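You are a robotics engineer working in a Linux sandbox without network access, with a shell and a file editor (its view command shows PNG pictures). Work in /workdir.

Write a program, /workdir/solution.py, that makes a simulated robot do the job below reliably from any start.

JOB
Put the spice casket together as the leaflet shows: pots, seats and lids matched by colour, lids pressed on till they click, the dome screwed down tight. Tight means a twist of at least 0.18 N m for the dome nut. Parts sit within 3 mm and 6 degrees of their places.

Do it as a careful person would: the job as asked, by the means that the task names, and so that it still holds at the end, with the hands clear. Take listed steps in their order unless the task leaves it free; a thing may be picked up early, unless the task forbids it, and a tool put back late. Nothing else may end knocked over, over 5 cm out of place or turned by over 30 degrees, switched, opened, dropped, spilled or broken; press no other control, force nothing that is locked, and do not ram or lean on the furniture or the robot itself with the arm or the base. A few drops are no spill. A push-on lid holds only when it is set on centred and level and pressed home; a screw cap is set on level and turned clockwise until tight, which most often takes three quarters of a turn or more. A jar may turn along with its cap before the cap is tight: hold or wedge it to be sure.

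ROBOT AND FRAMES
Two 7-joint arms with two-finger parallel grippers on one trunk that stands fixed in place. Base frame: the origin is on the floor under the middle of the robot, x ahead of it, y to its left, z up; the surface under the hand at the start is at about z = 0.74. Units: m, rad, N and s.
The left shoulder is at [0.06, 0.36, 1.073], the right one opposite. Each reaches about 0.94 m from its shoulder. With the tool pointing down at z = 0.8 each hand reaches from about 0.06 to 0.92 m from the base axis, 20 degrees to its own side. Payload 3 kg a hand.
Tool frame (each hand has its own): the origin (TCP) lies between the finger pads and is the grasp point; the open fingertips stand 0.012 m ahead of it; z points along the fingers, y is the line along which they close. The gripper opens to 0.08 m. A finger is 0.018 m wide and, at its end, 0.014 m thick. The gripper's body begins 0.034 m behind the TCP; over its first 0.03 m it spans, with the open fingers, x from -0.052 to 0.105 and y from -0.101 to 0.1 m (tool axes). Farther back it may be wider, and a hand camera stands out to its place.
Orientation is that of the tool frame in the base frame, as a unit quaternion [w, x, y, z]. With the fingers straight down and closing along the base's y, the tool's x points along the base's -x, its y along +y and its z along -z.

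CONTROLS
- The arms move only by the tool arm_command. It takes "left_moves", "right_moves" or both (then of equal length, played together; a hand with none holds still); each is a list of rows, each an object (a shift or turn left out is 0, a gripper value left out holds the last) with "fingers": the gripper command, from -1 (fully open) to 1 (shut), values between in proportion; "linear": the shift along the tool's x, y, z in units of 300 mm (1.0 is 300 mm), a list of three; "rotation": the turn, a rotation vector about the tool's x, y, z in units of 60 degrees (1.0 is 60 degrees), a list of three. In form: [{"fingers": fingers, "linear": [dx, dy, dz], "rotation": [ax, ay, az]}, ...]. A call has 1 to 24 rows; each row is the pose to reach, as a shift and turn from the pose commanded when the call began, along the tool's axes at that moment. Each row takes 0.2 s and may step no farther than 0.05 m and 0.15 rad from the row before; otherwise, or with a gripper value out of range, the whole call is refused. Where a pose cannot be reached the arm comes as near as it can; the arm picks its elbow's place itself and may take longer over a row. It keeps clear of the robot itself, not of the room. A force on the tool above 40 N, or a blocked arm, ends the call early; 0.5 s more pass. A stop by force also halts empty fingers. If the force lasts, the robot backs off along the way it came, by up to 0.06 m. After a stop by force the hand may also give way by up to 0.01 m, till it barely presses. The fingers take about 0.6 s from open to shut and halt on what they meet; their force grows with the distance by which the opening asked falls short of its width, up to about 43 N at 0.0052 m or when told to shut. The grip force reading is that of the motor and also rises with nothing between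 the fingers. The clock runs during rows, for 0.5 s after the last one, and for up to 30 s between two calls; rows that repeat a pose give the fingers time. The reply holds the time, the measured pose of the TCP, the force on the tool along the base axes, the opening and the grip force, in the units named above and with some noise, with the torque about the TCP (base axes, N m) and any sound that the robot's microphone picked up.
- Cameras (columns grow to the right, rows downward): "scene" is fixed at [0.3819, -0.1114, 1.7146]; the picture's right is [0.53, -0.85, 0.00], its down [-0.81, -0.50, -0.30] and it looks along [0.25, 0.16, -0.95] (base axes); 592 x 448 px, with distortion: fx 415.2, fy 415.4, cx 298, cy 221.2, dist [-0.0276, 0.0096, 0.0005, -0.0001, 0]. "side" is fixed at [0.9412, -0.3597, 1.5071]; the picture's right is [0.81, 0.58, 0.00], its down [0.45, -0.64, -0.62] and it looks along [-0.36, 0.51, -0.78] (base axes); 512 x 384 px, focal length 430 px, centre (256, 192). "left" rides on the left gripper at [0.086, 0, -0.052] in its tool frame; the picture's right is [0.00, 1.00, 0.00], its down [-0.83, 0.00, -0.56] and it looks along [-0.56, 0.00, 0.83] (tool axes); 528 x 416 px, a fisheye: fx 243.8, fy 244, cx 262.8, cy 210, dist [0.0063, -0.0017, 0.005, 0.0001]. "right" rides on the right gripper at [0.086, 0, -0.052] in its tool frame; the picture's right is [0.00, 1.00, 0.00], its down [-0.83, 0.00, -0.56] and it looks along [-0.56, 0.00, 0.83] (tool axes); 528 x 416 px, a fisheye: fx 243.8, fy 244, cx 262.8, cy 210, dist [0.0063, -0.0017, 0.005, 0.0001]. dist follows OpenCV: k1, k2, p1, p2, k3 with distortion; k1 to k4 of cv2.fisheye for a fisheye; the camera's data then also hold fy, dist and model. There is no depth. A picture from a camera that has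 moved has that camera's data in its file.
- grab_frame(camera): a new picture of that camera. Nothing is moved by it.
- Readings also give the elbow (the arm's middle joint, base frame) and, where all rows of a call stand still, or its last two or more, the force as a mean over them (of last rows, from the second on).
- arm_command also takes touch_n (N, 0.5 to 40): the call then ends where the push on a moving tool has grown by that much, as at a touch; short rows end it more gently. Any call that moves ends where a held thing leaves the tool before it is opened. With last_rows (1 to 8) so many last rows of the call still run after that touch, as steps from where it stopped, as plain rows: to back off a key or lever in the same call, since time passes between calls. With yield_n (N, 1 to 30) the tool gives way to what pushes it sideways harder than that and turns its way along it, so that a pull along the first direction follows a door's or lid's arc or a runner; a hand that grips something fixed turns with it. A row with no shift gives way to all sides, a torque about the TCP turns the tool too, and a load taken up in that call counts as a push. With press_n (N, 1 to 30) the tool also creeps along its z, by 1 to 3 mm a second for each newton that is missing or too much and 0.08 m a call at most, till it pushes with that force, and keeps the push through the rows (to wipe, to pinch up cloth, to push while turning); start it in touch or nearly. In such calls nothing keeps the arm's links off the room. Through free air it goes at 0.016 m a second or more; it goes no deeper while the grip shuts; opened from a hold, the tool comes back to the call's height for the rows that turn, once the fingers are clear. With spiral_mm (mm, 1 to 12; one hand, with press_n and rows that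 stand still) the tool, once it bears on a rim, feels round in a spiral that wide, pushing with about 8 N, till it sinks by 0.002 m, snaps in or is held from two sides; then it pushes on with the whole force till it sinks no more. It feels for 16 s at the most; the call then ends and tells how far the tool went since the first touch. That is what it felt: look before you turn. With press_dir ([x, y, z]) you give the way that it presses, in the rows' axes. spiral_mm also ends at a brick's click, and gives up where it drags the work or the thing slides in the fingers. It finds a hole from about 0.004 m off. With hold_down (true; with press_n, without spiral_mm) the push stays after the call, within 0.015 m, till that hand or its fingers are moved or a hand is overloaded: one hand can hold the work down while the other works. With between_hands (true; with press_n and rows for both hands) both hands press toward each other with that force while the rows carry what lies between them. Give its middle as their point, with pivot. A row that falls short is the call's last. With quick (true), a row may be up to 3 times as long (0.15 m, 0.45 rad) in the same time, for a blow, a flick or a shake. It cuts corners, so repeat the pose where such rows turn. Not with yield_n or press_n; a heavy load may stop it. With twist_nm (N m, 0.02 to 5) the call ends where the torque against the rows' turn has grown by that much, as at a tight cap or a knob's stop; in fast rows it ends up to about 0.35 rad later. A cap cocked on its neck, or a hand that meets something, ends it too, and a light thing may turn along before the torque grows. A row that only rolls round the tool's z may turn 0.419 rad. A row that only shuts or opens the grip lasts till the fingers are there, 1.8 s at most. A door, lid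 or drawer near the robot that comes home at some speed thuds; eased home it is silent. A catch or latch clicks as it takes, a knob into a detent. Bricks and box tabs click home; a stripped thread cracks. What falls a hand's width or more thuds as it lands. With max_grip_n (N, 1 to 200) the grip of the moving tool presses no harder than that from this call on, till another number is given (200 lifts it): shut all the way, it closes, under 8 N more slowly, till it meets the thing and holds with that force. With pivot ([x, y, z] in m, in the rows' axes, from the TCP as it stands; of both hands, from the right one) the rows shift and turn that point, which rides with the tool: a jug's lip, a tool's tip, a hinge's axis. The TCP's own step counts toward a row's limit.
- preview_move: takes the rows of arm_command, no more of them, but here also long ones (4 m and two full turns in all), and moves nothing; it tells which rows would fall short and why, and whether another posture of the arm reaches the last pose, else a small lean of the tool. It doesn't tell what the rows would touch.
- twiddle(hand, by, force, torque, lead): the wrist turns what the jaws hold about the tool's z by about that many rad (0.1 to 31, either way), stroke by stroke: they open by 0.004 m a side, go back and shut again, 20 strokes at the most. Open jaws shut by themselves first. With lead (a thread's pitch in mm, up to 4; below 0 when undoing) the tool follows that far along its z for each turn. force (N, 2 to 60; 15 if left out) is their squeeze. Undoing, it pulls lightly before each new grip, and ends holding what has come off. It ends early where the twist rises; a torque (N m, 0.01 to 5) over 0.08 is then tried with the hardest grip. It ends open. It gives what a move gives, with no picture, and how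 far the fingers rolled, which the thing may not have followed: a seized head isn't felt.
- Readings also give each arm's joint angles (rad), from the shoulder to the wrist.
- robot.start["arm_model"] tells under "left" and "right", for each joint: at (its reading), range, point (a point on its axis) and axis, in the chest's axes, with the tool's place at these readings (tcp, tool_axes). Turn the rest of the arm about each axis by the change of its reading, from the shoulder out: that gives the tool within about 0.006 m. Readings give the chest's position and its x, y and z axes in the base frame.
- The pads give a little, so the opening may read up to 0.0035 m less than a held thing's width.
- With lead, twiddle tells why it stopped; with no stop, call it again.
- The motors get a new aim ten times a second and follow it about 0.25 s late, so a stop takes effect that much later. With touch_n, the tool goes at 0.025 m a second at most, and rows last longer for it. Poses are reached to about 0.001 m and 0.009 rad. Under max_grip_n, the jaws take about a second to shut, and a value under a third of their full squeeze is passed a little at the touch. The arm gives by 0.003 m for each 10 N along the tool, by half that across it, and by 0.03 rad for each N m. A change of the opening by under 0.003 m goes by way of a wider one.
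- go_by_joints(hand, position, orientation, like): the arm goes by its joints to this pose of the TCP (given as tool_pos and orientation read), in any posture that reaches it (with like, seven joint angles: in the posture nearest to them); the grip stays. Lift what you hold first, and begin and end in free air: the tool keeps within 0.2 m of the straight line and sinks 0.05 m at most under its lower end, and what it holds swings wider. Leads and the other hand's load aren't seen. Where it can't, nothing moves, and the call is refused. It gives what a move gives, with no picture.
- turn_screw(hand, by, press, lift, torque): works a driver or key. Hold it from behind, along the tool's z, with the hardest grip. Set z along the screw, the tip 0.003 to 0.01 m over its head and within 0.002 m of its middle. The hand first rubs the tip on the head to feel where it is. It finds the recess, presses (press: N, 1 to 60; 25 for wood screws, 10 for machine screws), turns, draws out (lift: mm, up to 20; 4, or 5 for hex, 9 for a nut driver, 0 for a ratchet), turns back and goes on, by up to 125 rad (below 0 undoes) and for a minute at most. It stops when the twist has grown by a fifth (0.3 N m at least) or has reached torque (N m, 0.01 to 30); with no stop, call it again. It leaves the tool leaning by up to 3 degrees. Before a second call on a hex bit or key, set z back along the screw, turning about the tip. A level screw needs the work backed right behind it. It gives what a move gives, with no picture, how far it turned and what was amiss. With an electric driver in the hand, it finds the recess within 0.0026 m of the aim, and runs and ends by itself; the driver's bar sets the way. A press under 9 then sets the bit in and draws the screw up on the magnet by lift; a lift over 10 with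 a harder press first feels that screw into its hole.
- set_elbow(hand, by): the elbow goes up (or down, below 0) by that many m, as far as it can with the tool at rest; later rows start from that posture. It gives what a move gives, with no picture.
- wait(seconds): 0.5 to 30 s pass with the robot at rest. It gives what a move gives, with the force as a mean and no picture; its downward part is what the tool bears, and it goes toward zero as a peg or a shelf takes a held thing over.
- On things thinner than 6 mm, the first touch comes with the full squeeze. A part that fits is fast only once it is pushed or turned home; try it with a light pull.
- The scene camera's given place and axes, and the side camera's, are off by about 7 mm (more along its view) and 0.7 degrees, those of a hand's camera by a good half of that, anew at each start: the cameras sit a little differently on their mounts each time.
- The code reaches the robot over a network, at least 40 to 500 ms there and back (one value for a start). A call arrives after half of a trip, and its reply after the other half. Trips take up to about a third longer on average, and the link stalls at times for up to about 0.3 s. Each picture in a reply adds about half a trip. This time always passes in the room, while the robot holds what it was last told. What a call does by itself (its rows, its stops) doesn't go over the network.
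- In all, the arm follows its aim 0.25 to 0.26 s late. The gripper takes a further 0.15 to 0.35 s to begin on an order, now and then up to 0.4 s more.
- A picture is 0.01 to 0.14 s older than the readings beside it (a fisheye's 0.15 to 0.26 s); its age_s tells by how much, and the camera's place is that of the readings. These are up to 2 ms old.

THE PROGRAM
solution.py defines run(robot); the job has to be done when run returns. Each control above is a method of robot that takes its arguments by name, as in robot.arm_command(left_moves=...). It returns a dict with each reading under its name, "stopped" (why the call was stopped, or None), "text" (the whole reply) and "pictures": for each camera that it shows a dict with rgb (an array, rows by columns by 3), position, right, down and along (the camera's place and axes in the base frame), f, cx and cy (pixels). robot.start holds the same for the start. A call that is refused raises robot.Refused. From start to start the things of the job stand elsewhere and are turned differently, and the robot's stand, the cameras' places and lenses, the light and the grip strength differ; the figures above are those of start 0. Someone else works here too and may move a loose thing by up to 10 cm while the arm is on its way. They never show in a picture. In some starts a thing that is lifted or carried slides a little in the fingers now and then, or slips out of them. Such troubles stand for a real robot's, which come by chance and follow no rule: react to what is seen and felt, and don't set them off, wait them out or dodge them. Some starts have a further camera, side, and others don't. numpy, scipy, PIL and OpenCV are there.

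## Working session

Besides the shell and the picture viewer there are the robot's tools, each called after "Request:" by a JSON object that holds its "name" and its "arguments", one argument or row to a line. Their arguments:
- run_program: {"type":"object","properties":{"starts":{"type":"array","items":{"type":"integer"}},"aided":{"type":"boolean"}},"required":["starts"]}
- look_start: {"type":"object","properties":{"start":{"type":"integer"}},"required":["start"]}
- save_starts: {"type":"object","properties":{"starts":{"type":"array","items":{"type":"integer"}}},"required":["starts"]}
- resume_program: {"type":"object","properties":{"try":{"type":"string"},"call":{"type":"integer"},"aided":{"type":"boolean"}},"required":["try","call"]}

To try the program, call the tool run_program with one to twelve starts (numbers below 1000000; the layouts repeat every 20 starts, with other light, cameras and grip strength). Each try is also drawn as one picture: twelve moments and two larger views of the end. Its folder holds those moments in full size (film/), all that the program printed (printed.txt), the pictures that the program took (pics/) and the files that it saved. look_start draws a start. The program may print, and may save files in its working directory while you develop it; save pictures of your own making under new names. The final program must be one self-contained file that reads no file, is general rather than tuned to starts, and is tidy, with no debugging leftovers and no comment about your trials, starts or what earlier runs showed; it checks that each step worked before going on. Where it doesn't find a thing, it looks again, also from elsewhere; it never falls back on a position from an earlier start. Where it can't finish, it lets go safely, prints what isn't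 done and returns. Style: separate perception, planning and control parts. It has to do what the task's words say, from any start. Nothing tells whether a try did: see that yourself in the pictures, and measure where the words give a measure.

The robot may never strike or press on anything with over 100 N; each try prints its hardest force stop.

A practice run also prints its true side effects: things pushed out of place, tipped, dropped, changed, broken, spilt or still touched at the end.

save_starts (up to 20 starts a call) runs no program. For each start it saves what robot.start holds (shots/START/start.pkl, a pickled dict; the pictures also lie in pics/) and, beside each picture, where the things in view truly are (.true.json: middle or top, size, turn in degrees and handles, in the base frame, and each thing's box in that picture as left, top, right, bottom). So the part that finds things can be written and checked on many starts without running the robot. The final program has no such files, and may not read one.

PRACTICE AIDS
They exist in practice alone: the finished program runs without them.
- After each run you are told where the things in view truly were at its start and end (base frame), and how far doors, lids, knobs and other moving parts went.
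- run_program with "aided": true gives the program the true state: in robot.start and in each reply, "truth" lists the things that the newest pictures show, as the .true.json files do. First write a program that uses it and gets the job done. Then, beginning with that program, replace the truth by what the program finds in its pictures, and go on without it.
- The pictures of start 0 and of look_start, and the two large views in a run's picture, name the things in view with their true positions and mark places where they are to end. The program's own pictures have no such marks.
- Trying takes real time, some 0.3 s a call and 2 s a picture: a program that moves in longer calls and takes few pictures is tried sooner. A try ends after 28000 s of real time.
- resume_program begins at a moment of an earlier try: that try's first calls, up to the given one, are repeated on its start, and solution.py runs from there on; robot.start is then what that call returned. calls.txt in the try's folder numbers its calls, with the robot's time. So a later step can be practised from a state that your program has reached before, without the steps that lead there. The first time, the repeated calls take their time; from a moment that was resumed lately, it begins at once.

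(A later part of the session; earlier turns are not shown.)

```bash
cd /workdir; ls; ls dev runs v | head -100; cat dev/base.py; cat dev/cam.py
```

```text
dev
mont.py
pics
pr.sh
runs
sheet.py
shots
solution.py
start0
tab.py
v
dev:
base.py
cam.py
e1.py
e2.py
e3.py
e4.py
e5.py
e6.py
e7.py
e8.py
meas.py
t1.py
t2.py
t3.py
t4.py
t5.py
t6.py

runs:
002_start0
003_start0
004_start8
005_start13
006_start13
007_start13
008_start13
009_start13

v:
a.png
b.png
c13.pkl
c8.pkl
m_left_0.png
m_left_10.png
m_right_0.png
m_right_10.png
m_scene_0.png
m_scene_10.png
m_side_0.png
m_side_10.png
import numpy as np, time, pickle, json
from scipy.spatial.transform import Rotation as Rot
def qmat(q): return Rot.from_quat([q[1],q[2],q[3],q[0]]).as_matrix()
def unit(v): v=np.asarray(v,float); return v/np.linalg.norm(v)
CAM=np.array([0.086,0,-0.052]); ALONG=unit([-0.5627,0,0.8266]); Z=np.array([0,0,1.])
def Ry(a): return Rot.from_euler('y',a).as_matrix()
def Rz(a): return Rot.from_euler('z',a).as_matrix()
def ori(yaw=0.,pitch=0.,roll=0.):
    "pitch>0: fingers point forward (away from the camera side)"
    return Rz(yaw)@Ry(-pitch)@Rot.from_euler('x',roll).as_matrix()@np.diag([-1.,1,-1])
def viewpose(target,dist,yaw,pitch=0.,roll=0.):
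    R=ori(yaw,pitch,roll); c=np.array(target)-R@ALONG*dist
    return c-R@CAM,R
def extra(r):
    return ' / '.join(l for l in r['text'].split('\n') if not l.startswith(('clock','left_','right_','chest','left joints','right joints')))
LAST={}
class Arm:
    def __init__(s,robot,side,f=-1.):
        s.r=robot; s.side=side; LAST.setdefault('r',robot.start); s.f=f; s.p,s.R=s.meas()
    def meas(s): return np.array(LAST['r'][s.side+'_tool_pos']),qmat(LAST['r'][s.side+'_orientation'])
    def rows(s,poses,f=None):
        return [{'fingers':float(s.f if f is None else f),'linear':(s.R.T@(p-s.p)/0.3).tolist(),'rotation':(Rot.from_matrix(s.R.T@R).as_rotvec()/(np.pi/3)).tolist()} for p,R in poses]
    def report(s,r,tag=''):
        LAST['r']=r; p,R=s.meas()
        print(tag,s.side[0],'t',r['clock'],'p',p,'err',np.round((p-s.p)*1000,1),'rot',np.round(Rot.from_matrix(R@s.R.T).as_rotvec(),3),'F',r[s.side+'_force'],'T',r[s.side+'_ft_torque'],'w',r[s.side+'_width'],r[s.side+'_grasp_force'],'|',r['stopped'],'|',extra(r))
    def send(s,poses,f=None,show=None,**kw):
        if f is not None: s.f=f
        r=s.r.arm_command(**{s.side+'_moves':s.rows(poses)},**kw); LAST['r']=r
        s.p,s.R=poses[-1]
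        if show or (QUIET==0 and (r['stopped'] or extra(r))): s.report(r,show or '!')
        p,R=s.meas()
        if r['stopped'] or 'press_n' in kw or 'yield_n' in kw or 'reach' in r['text'] or np.linalg.norm(p-s.p)>0.006: s.p,s.R=p,R
        return r
    def move(s,p=None,R=None,f=None,step=0.04,rstep=0.13,hold=0,**kw):
        p=np.array(s.p if p is None else p,float); R=s.R if R is None else R
        rv=Rot.from_matrix(s.R.T@R).as_rotvec(); n=int(max(1,np.ceil(np.linalg.norm(p-s.p)/step),np.ceil(np.linalg.norm(rv)/rstep)))
        poses=[(s.p+(p-s.p)*k/n,s.R@Rot.from_rotvec(rv*k/n).as_matrix()) for k in range(1,n+1)]+[(p,R)]*hold
        for i in range(0,len(poses),24):
            r=s.send(poses[i:i+24],f,**kw)
            if r['stopped']: break
        return r
    def fine(s,p,R=None,n=3,**kw):
        R=s.R if R is None else R; p=np.array(p,float)
        s.move(p,R,hold=1,**kw)
        for k in range(n):
            q,Q=s.meas()
            if np.linalg.norm(q-p)<0.0007: break
            s.p,s.R=q,Q; s.move(p,R,hold=1)
    def grip(s,width,**kw):
        return s.move(f=1-2*width/0.08,**kw)
TRUTH={}
def note(r):
    for t in r.get('truth') or []: TRUTH[t['name']]=t
def T(name): return np.array(TRUTH[name]['centre'])
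LOG=[]
def shot(A,cam=None,tag=''):
    w=A.r.wait(seconds=0.5); LAST['r']=w
    r=A.r.grab_frame(camera=cam or A.side); note(r)
    pic=r['pictures'][cam or A.side]
    LOG.append(dict(cam=cam or A.side,tag=tag,pic=pic,truth=r.get('truth'),read={k:v for k,v in w.items() if k not in('truth','pictures','text')}))
    return r
def dump(name='log.pkl'): pickle.dump(LOG,open(name,'wb'))
def calviews(A,c):
    sg=1 if A.side=='left' else -1
    for d,yaw,pitch in [(0.3,0,-0.55),(0.3,0.9,-0.3),(0.3,0.6,0.25),(0.3,-0.3,0.3),(0.3,-1.2,0.3),(0.28,-1.9,0.),(0.28,-1.6,-0.5),(0.22,-0.6,0)]:
        p,Rm=viewpose(c,d,sg*yaw,pitch); p[2]=max(p[2],0.90)
        A.move(p,Rm); shot(A,tag='cal')
SH={'left':np.array([0.06,0.36]),'right':np.array([0.06,-0.36])}
def travel(s,p,R,**kw):
    p=np.array(p,float); sg=1 if s.side=='left' else -1
    a,b=s.R[:,2],R[:,2]; c=np.cross(a,b); n=np.linalg.norm(c); sw=c/n*np.arctan2(n,a@b) if n>1e-9 else c*0
    M=(Rot.from_rotvec(sw).as_matrix()@s.R).T@R; tw=np.arctan2(M[1,0],M[0,0])
    az=lambda q:np.arctan2(*(q[:2]-SH[s.side])[::-1])
    q7=LAST['r'][s.side+'_joint angles'][6]
    tw=min((tw+k*2*np.pi for k in(-1,0,1)),key=lambda t:abs(q7+sg*(-t-az(p)+az(s.p))+0.85))
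    n=int(np.ceil(max(1,np.linalg.norm(p-s.p)/0.045,np.hypot(tw,np.linalg.norm(sw))/0.14)))
    poses=[(s.p+(p-s.p)*k/n,Rot.from_rotvec(sw*k/n).as_matrix()@s.R@Rz(tw*k/n)) for k in range(1,n+1)]
    for i in range(0,n,20): r=s.send(poses[i:i+20],**kw)
    return r
Arm.travel=travel
def extra(r):
    return ' / '.join(l for l in r['text'].split('\n') if not l.startswith(('clock','left_','right_','chest','left joints','right joints','stops so far','stopped in')))
SEAT={'green':45,'red':-45,'blue':135,'white':-135}
def seat(col):
    a=np.radians(SEAT[col]+TRUTH['casket dish']['yaw']+90); d=T('casket dish')
    return np.array([d[0]+0.04*np.cos(a),d[1]+0.04*np.sin(a),0.752]),a
def pick(A,name,dz,w,yaw=0.,grip=20):
    c=T(name); A.f=1-2*w/0.08; A.travel([c[0],c[1],0.90],ori(yaw)); shot(A,tag='above '+name); c=T(name)
    A.fine(c+Z*(dz+0.03)); shot(A,tag='near '+name); A.fine(c+Z*dz,step=0.01)
    A.move(f=1,hold=2,max_grip_n=grip,show='grip'); off=A.meas()[0]-c
    A.move([c[0],c[1],0.91],step=0.03); shot(A,tag='held '+name); A.report(LAST['r'],'weight')
    return off
QUIET=0
import numpy as np, cv2, pickle, time
from scipy.spatial.transform import Rotation as Rot
from scipy.optimize import least_squares
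class View:
    def __init__(s,pic,mount=np.zeros(6)):
        s.rgb=np.asarray(pic['rgb']); 
        A=np.column_stack([pic['right'],pic['down'],pic['along']]); u,_,vt=np.linalg.svd(A); s.R0=u@vt; s.p0=np.array(pic['position'],float)
        s.f=np.array([pic['f'],pic.get('fy',pic['f'])]); s.c=np.array([pic['cx'],pic['cy']]); s.k=np.array(pic['dist'][:4]); s.set(mount)
    def set(s,m):
        s.p=s.p0+s.R0@m[:3]; s.R=s.R0@Rot.from_rotvec(m[3:]).as_matrix()
    def bend(s,th):
        t=th*th; k=s.k; return th*(1+t*(k[0]+t*(k[1]+t*(k[2]+t*k[3]))))
    def project(s,X):
        q=(X-s.p)@s.R; r=np.hypot(q[...,0],q[...,1])+1e-12
        return q[...,:2]*(s.bend(np.arctan2(r,q[...,2]))/r)[...,None]*s.f+s.c
    def local_rays(s,uv):
        m=(uv-s.c)/s.f; d=np.hypot(m[...,0],m[...,1])+1e-12; th=d.copy()
        for _ in range(6): th=th*d/s.bend(th)
        return np.concatenate([m*(np.sin(th)/d)[...,None],np.cos(th)[...,None]],-1)
    def rays(s,uv): return s.local_rays(uv)@s.R.T
def features(v):
    g=cv2.cvtColor(v.rgb,cv2.COLOR_RGB2GRAY)
    g=cv2.createCLAHE(2.0,(4,4)).apply(g)
    h,w=g.shape; yy,xx=np.mgrid[:h,:w]
    mask=((np.hypot(xx-v.c[0],yy-v.c[1])<250)&(yy<370)).astype(np.uint8)
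    kp,d=cv2.SIFT_create(1500,contrastThreshold=0.015,enable_precise_upscale=True).detectAndCompute(g,mask)
    d=np.sqrt(d/(d.sum(1,keepdims=True)+1e-6))
    return np.array([k.pt for k in kp]),d
def calibrate(views,verbose=False):
    F=[features(v) for v in views]; A=[];B=[];ia=[];ib=[]
    for i in range(len(views)):
        for j in range(i):
            S=F[i][1]@F[j][1].T; b=S.argmax(1); a=np.arange(len(b)); two=np.partition(S,-2,axis=1)[:,-2:]
            dist=np.sqrt(np.maximum(2-2*two,0)); ok=(dist[:,1]<0.82*dist[:,0])&(S.argmax(0)[b]==a)
            A.append(views[i].local_rays(F[i][0][a[ok]])); B.append(views[j].local_rays(F[j][0][b[ok]])); ia+=[i]*ok.sum(); ib+=[j]*ok.sum()
    A=np.vstack(A);B=np.vstack(B);ia=np.array(ia);ib=np.array(ib)
    R0=np.array([v.R0 for v in views]); p0=np.array([v.p0 for v in views])
    def geo(m):
        R=R0@Rot.from_rotvec(m[3:]).as_matrix(); p=p0+R0@m[:3]
        a=np.einsum('nij,nj->ni',R[ia],A); b=np.einsum('nij,nj->ni',R[ib],B); t=p[ib]-p[ia]
        e=np.sum(np.cross(a,b)*t,1)/np.sqrt(np.sum(np.cross(a,t)**2,1)+np.sum(np.cross(b,t)**2,1))*244
        c=np.sum(a*b,1); da=(np.sum(t*a,1)-c*np.sum(t*b,1))/(1-c*c+1e-9)
        return e,p[ia]+a*da[:,None],da
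    m=np.zeros(6)
    for gate,sc in [(15,3),(4,1),(1.5,0.4),(1.0,0.3)]:
        e,X,da=geo(m); ok=(abs(e)<gate)&(X[:,2]>0.6)&(da>0.13)&(da<1)
        r=least_squares(lambda m:geo(m)[0][ok],m,loss='cauchy',f_scale=sc,x_scale=0.003); m=r.x
    e,X,da=geo(m); cov=np.linalg.inv(r.jac.T@r.jac)*np.mean(e[ok]**2)
    if verbose: print(len(e),ok.sum(),'rms %.2f'%np.sqrt(np.mean(e[ok]**2)),np.round(m*1000,2),'sd',np.round(np.sqrt(np.diag(cov))*1000,2))
    for v in views: v.set(m)
    return m,X[ok]
```

```bash
cd /workdir; cat dev/e5.py dev/e6.py dev/e7.py dev/e8.py; cat tab.py mont.py sheet.py pr.sh
```

```text
def run(robot):
    note(robot.start)
    L=Arm(robot,'left'); R=Arm(robot,'right')
    R.move([0.35,-0.5,1.05],ori())
    calviews(L,[0.58,0.05,0.75])
    for col,dy in (('blue',0.14),('green',0),('red',0),('white',0)):
        pick(L,col+' spice pot',0.015,0.058,0.3 if col=='green' else 0.)
        s,a=seat(col); L.travel(s+Z*0.16,ori(a+dy)); shot(L,tag='over seat'); s,a=seat(col)
        L.fine(s+Z*(0.034+0.02),step=0.015); shot(L,tag='close seat')
        L.move(s+Z*0.03,step=0.004,touch_n=4,show='seat')
        L.grip(0.05,show='open'); shot(L,tag='seated'); L.move(s+Z*0.16,step=0.02); print(TRUTH[col+' spice pot'],TRUTH['casket dish'])
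    for col,dy in (('blue',0.14),('green',0),('red',0),('white',0)):
        pick(L,col+' pot lid',0.013,0.03,0.)
        s,a=seat(col); L.travel(s+Z*0.17,ori(a+dy)); shot(L,tag='over pot'); s=T(col+' spice pot')+Z*0.019
        L.fine(s+Z*(0.024+0.005),step=0.015); shot(L,tag='close pot')
        L.move(s+Z*0.010,step=0.003,touch_n=3,show='touch')
        for k in range(12):
            r=L.move(L.p-Z*0.001,hold=2,show='push')
            if 'click' in r['text'] or r['stopped']: break
        shot(L,tag='pressed')
        L.grip(0.022,show='open'); L.move(s+Z*0.13,step=0.02); shot(L,tag='lid on'); print(TRUTH[col+' pot lid'],TRUTH[col+' spice pot'],TRUTH['casket dish'])
    dump()
def run(robot):
    note(robot.start); LAST['r']=robot.wait(seconds=0.5)
    L=Arm(robot,'left'); R=Arm(robot,'right')
    L.travel([0.6,0.15,0.98],ori()); shot(L); shot(L,'scene')
    c=T('engraved dome'); L.f=1-2*0.045/0.08; L.travel([c[0],c[1],0.92],ori(0)); shot(L,tag='above dome')
    L.fine([c[0],c[1],0.87]); shot(L,tag='near dome'); L.fine([c[0],c[1],0.752+0.087],step=0.01)
    L.move(f=1,hold=2,max_grip_n=200,show='grip'); shot(L,tag='grip dome')
    L.move([c[0],c[1],0.97],step=0.02); shot(L,tag='held dome'); L.report(LAST['r'],'weight')
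    d=T('casket dish'); L.move([d[0],d[1],0.97]); shot(L,tag='over dish')
    L.fine([d[0],d[1],0.752+0.087+0.055],step=0.015); shot(L,tag='close')
    for k in range(3):
        r=L.move([d[0],d[1],0.752+0.087+0.005],step=0.004,touch_n=5,show='lower')
        break
    shot(L,tag='dome on')
    L.grip(0.045,show='open'); L.move([d[0],d[1],0.90]); shot(L,tag='dome on'); print(TRUTH['engraved dome'],TRUTH['casket dish'])
    L.move([d[0],d[1],0.93]); shot(L,tag='dome on'); L.move([d[0]+0.06,d[1],0.93]); shot(L,tag='dome on')
    L.move([d[0]-0.05,d[1],0.90],ori(0,0.5)); shot(L,tag='dome on')
    L.travel([0.45,0.5,1.05],ori())
    R.travel([0.55,-0.1,1.0],ori())
    calviews(R,[0.58,-0.08,0.75])
    shot(R,'scene')
    pick(R,'dome nut',0.001,0.04,0.)
    tg=np.array([0.5,0.03,1.05]); R.travel(tg,ori(np.pi/2))
    for pitch,rp in ((0.95,0),(0.95,0.6),(0.95,1.0)):
        R.move(tg,ori(np.pi/2,rp))
        p,Rm=viewpose(tg-Z*0.01,0.17,-np.pi/2,pitch)
        L.travel(p+[0,0.08,0],Rm); L.move(p,Rm); shot(L,tag='other nut')
    L.move(p+[0,0.1,0],Rm); L.travel([0.45,0.55,1.05],ori())
    d=T('casket dish')
    R.travel([d[0],d[1],0.93],ori(2.2)); shot(R,tag='nut over')
    R.fine([d[0],d[1],0.862+0.016+0.008],step=0.015); shot(R,tag='nut close')
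    R.move([d[0],d[1],0.86],step=0.003,touch_n=3,show='touch'); shot(R,tag='nut on')
    dump()
def run(robot):
    note(robot.start); LAST['r']=robot.wait(seconds=0.5)
    R=Arm(robot,'right',1.)
    total=0
    def rep(r):
        note(r); print('turn %.2f'%total,'p',r['right_tool_pos'],'F',r['right_force'],'T',r['right_ft_torque'],'w',r['right_width'],r['right_grasp_force'],'q7',r['right_joint angles'][6],TRUTH['dome nut']['yaw'],TRUTH['dome nut']['centre'],TRUTH['casket dish']['yaw'],TRUTH['engraved dome']['yaw'],r['stopped'] and r['stopped'][:120],extra(r))
    import builtins
    for stroke in range(8):
        while LAST['r']['right_joint angles'][6]<1.3:
            R0=R.meas()[1]
            r=R.send([(R.p,R.R@Rz(0.1*k)) for k in range(1,7)],press_n=5,twist_nm=0.15,max_grip_n=200)
            M=R0.T@R.meas()[1]; total+=np.arctan2(M[1,0],M[0,0]); rep(r)
            if r['stopped']: break
        if r['stopped']: break
        R.grip(0.04); p,Q=R.meas(); R.p,R.R=p,Q
        R.send([(R.p,R.R@Rz(-0.4*k)) for k in range(1,11)]); R.fine(p); r=R.move(f=1,hold=1); rep(r)
    for k in range(40):
        R0=R.meas()[1]
        r=R.send([(R.p,R.R@Rz(0.03))]*3,show=None)
        M=R0.T@R.meas()[1]; total+=np.arctan2(M[1,0],M[0,0]); rep(r)
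        if 'heard' in r['text']: break
    R.grip(0.05); R.move(R.p+Z*0.05); shot(R)
    dump()
def run(robot):
    note(robot.start); LAST['r']=robot.wait(seconds=0.5)
    R=Arm(robot,'right',1.)
    total=0
    def rep(r):
        LAST['r']=r; note(r); print('t',r['clock'],'turn %.2f'%total,'p',r['right_tool_pos'],'F',r['right_force'],'T',r['right_ft_torque'],'w',r['right_width'],r['right_grasp_force'],'q7',r['right_joint angles'][6],TRUTH['dome nut']['yaw'],TRUTH['dome nut']['centre'],TRUTH['casket dish']['yaw'],TRUTH['engraved dome']['yaw'],r['stopped'] and r['stopped'][:120],extra(r))
    r=R.send([(R.p,R.R@Rz(0.3*k)) for k in range(1,9)],press_n=5,twist_nm=0.15,max_grip_n=200); rep(r)
    for k in range(3):
        r=robot.twiddle(hand='right',by=25,force=20,torque=0.22,lead=1.25); rep(r); print({k:v for k,v in r.items() if not k.startswith(('left_','right_','truth','text','chest'))})
        if k>=1 and 'twist' in r['text']: break
    R.p,R.R=R.meas()
    R.f=1-2*0.04/0.08; R.move()
    q7=LAST['r']['right_joint angles'][6]; n=int((q7+2)/0.4)
    if n>0: R.send([(R.p,R.R@Rz(-0.4*k)) for k in range(1,n+1)])
    R.fine(np.r_[T('dome nut')[:2],R.meas()[0][2]]); r=R.move(f=1,hold=1,max_grip_n=200); rep(r)
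    for k in range(36):
        R0=R.meas()[1]
        r=R.send([(R.p,R.R@Rz(0.02 if k<16 else 0.05))]*4,show=None)
        M=R0.T@R.meas()[1]; total+=np.arctan2(M[1,0],M[0,0]); rep(r)
        if 'heard' in r['text']: break
    R.grip(0.05); R.move(R.p+Z*0.05); shot(R)
    dump()
import json,glob,pickle
def truth(s):
    T={}
    for f in glob.glob(f'shots/{s}/pics/*.true.json'):
        for t in json.load(open(f))['things']:
            T[(t['name'],tuple(t['centre']))]=t
    return list(T.values())
if __name__=='__main__':
  names=['casket dish','engraved dome','dome nut','blue work board','casket leaflet']+[f'{c} spice pot' for c in ['red','green','blue','white']]+[f'{c} pot lid' for c in ['red','green','blue','white']]
  for grp in (names[:5],names[5:9],names[9:]):
    print(grp)
    for s in range(20):
        T=truth(s); line=f'{s:2d} '
        for n in grp:
            t=[t for t in T if t['name']==n]
            if not t: line+=' '*30; continue
            t=t[0]; line+='| %.3f %6.3f %.3f %4d t%d '%(t['centre'][0],t['centre'][1],t['foot_top_z'][0],t['yaw'],t['tilt'])
        print(line)
  for s in range(20):
    st=pickle.load(open(f'shots/{s}/start.pkl','rb'))
    print(s,st['left_tool_pos'],st['right_tool_pos'],st['chest position'],{k:(v['rgb'].shape[:2],v['f'],v.get('model')) for k,v in st['pictures'].items() if k in('left',)}, list(st['pictures']), sorted(set(t['name'] for t in truth(s))-set(names)))
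import sys,cv2,numpy as np,os
# mont.py out cols scale files...
out,cols,sc=sys.argv[1],int(sys.argv[2]),float(sys.argv[3])
ims=[]
for f in sys.argv[4:]:
    im=cv2.imread(f)
    if 'left' in os.path.basename(f) or 'right' in os.path.basename(f): im=im[::-1,::-1]
    im=cv2.resize(im,(int(528*sc),int(416*sc)),interpolation=cv2.INTER_CUBIC if sc>=1 else cv2.INTER_AREA)
    cv2.putText(im,os.path.basename(f)[:-4],(5,20),0,0.6,(0,255,255),2); ims.append(im)
while len(ims)%cols: ims.append(np.zeros_like(ims[0]))
cv2.imwrite(out,np.vstack([np.hstack(ims[i:i+cols]) for i in range(0,len(ims),cols)]))
import sys,pickle,cv2,numpy as np
# sheet.py log out cols scale crop(x0,y0,x1,y1 in the turned picture) idx...
L=pickle.load(open(sys.argv[1],'rb')); out=sys.argv[2]; cols=int(sys.argv[3]); sc=float(sys.argv[4]); x0,y0,x1,y1=map(int,sys.argv[5].split(','))
ims=[]
for i in map(int,sys.argv[6:]):
    im=np.ascontiguousarray(L[i]['pic']['rgb'][::-1,::-1,::-1][y0:y1,x0:x1]); im=cv2.resize(im,None,fx=sc,fy=sc,interpolation=cv2.INTER_CUBIC)
    cv2.putText(im,f"{i} {L[i]['tag']}",(5,20),0,0.6,(0,255,255),2); ims.append(im)
while len(ims)%cols: ims.append(np.zeros_like(ims[0]))
cv2.imwrite(out,np.vstack([np.hstack(ims[i:i+cols]) for i in range(0,len(ims),cols)]))
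D=$(ls -d runs/* | tail -1); echo $D; cut -c1-330 $D/printed.txt | sed -e "s/'size': [^]]*],//g" -e 's/rot \[[^]]*\]//' -e 's/the force on the tool changed by as much[^|]*/TOUCH/' ; tail -1 $D/calls.txt
```

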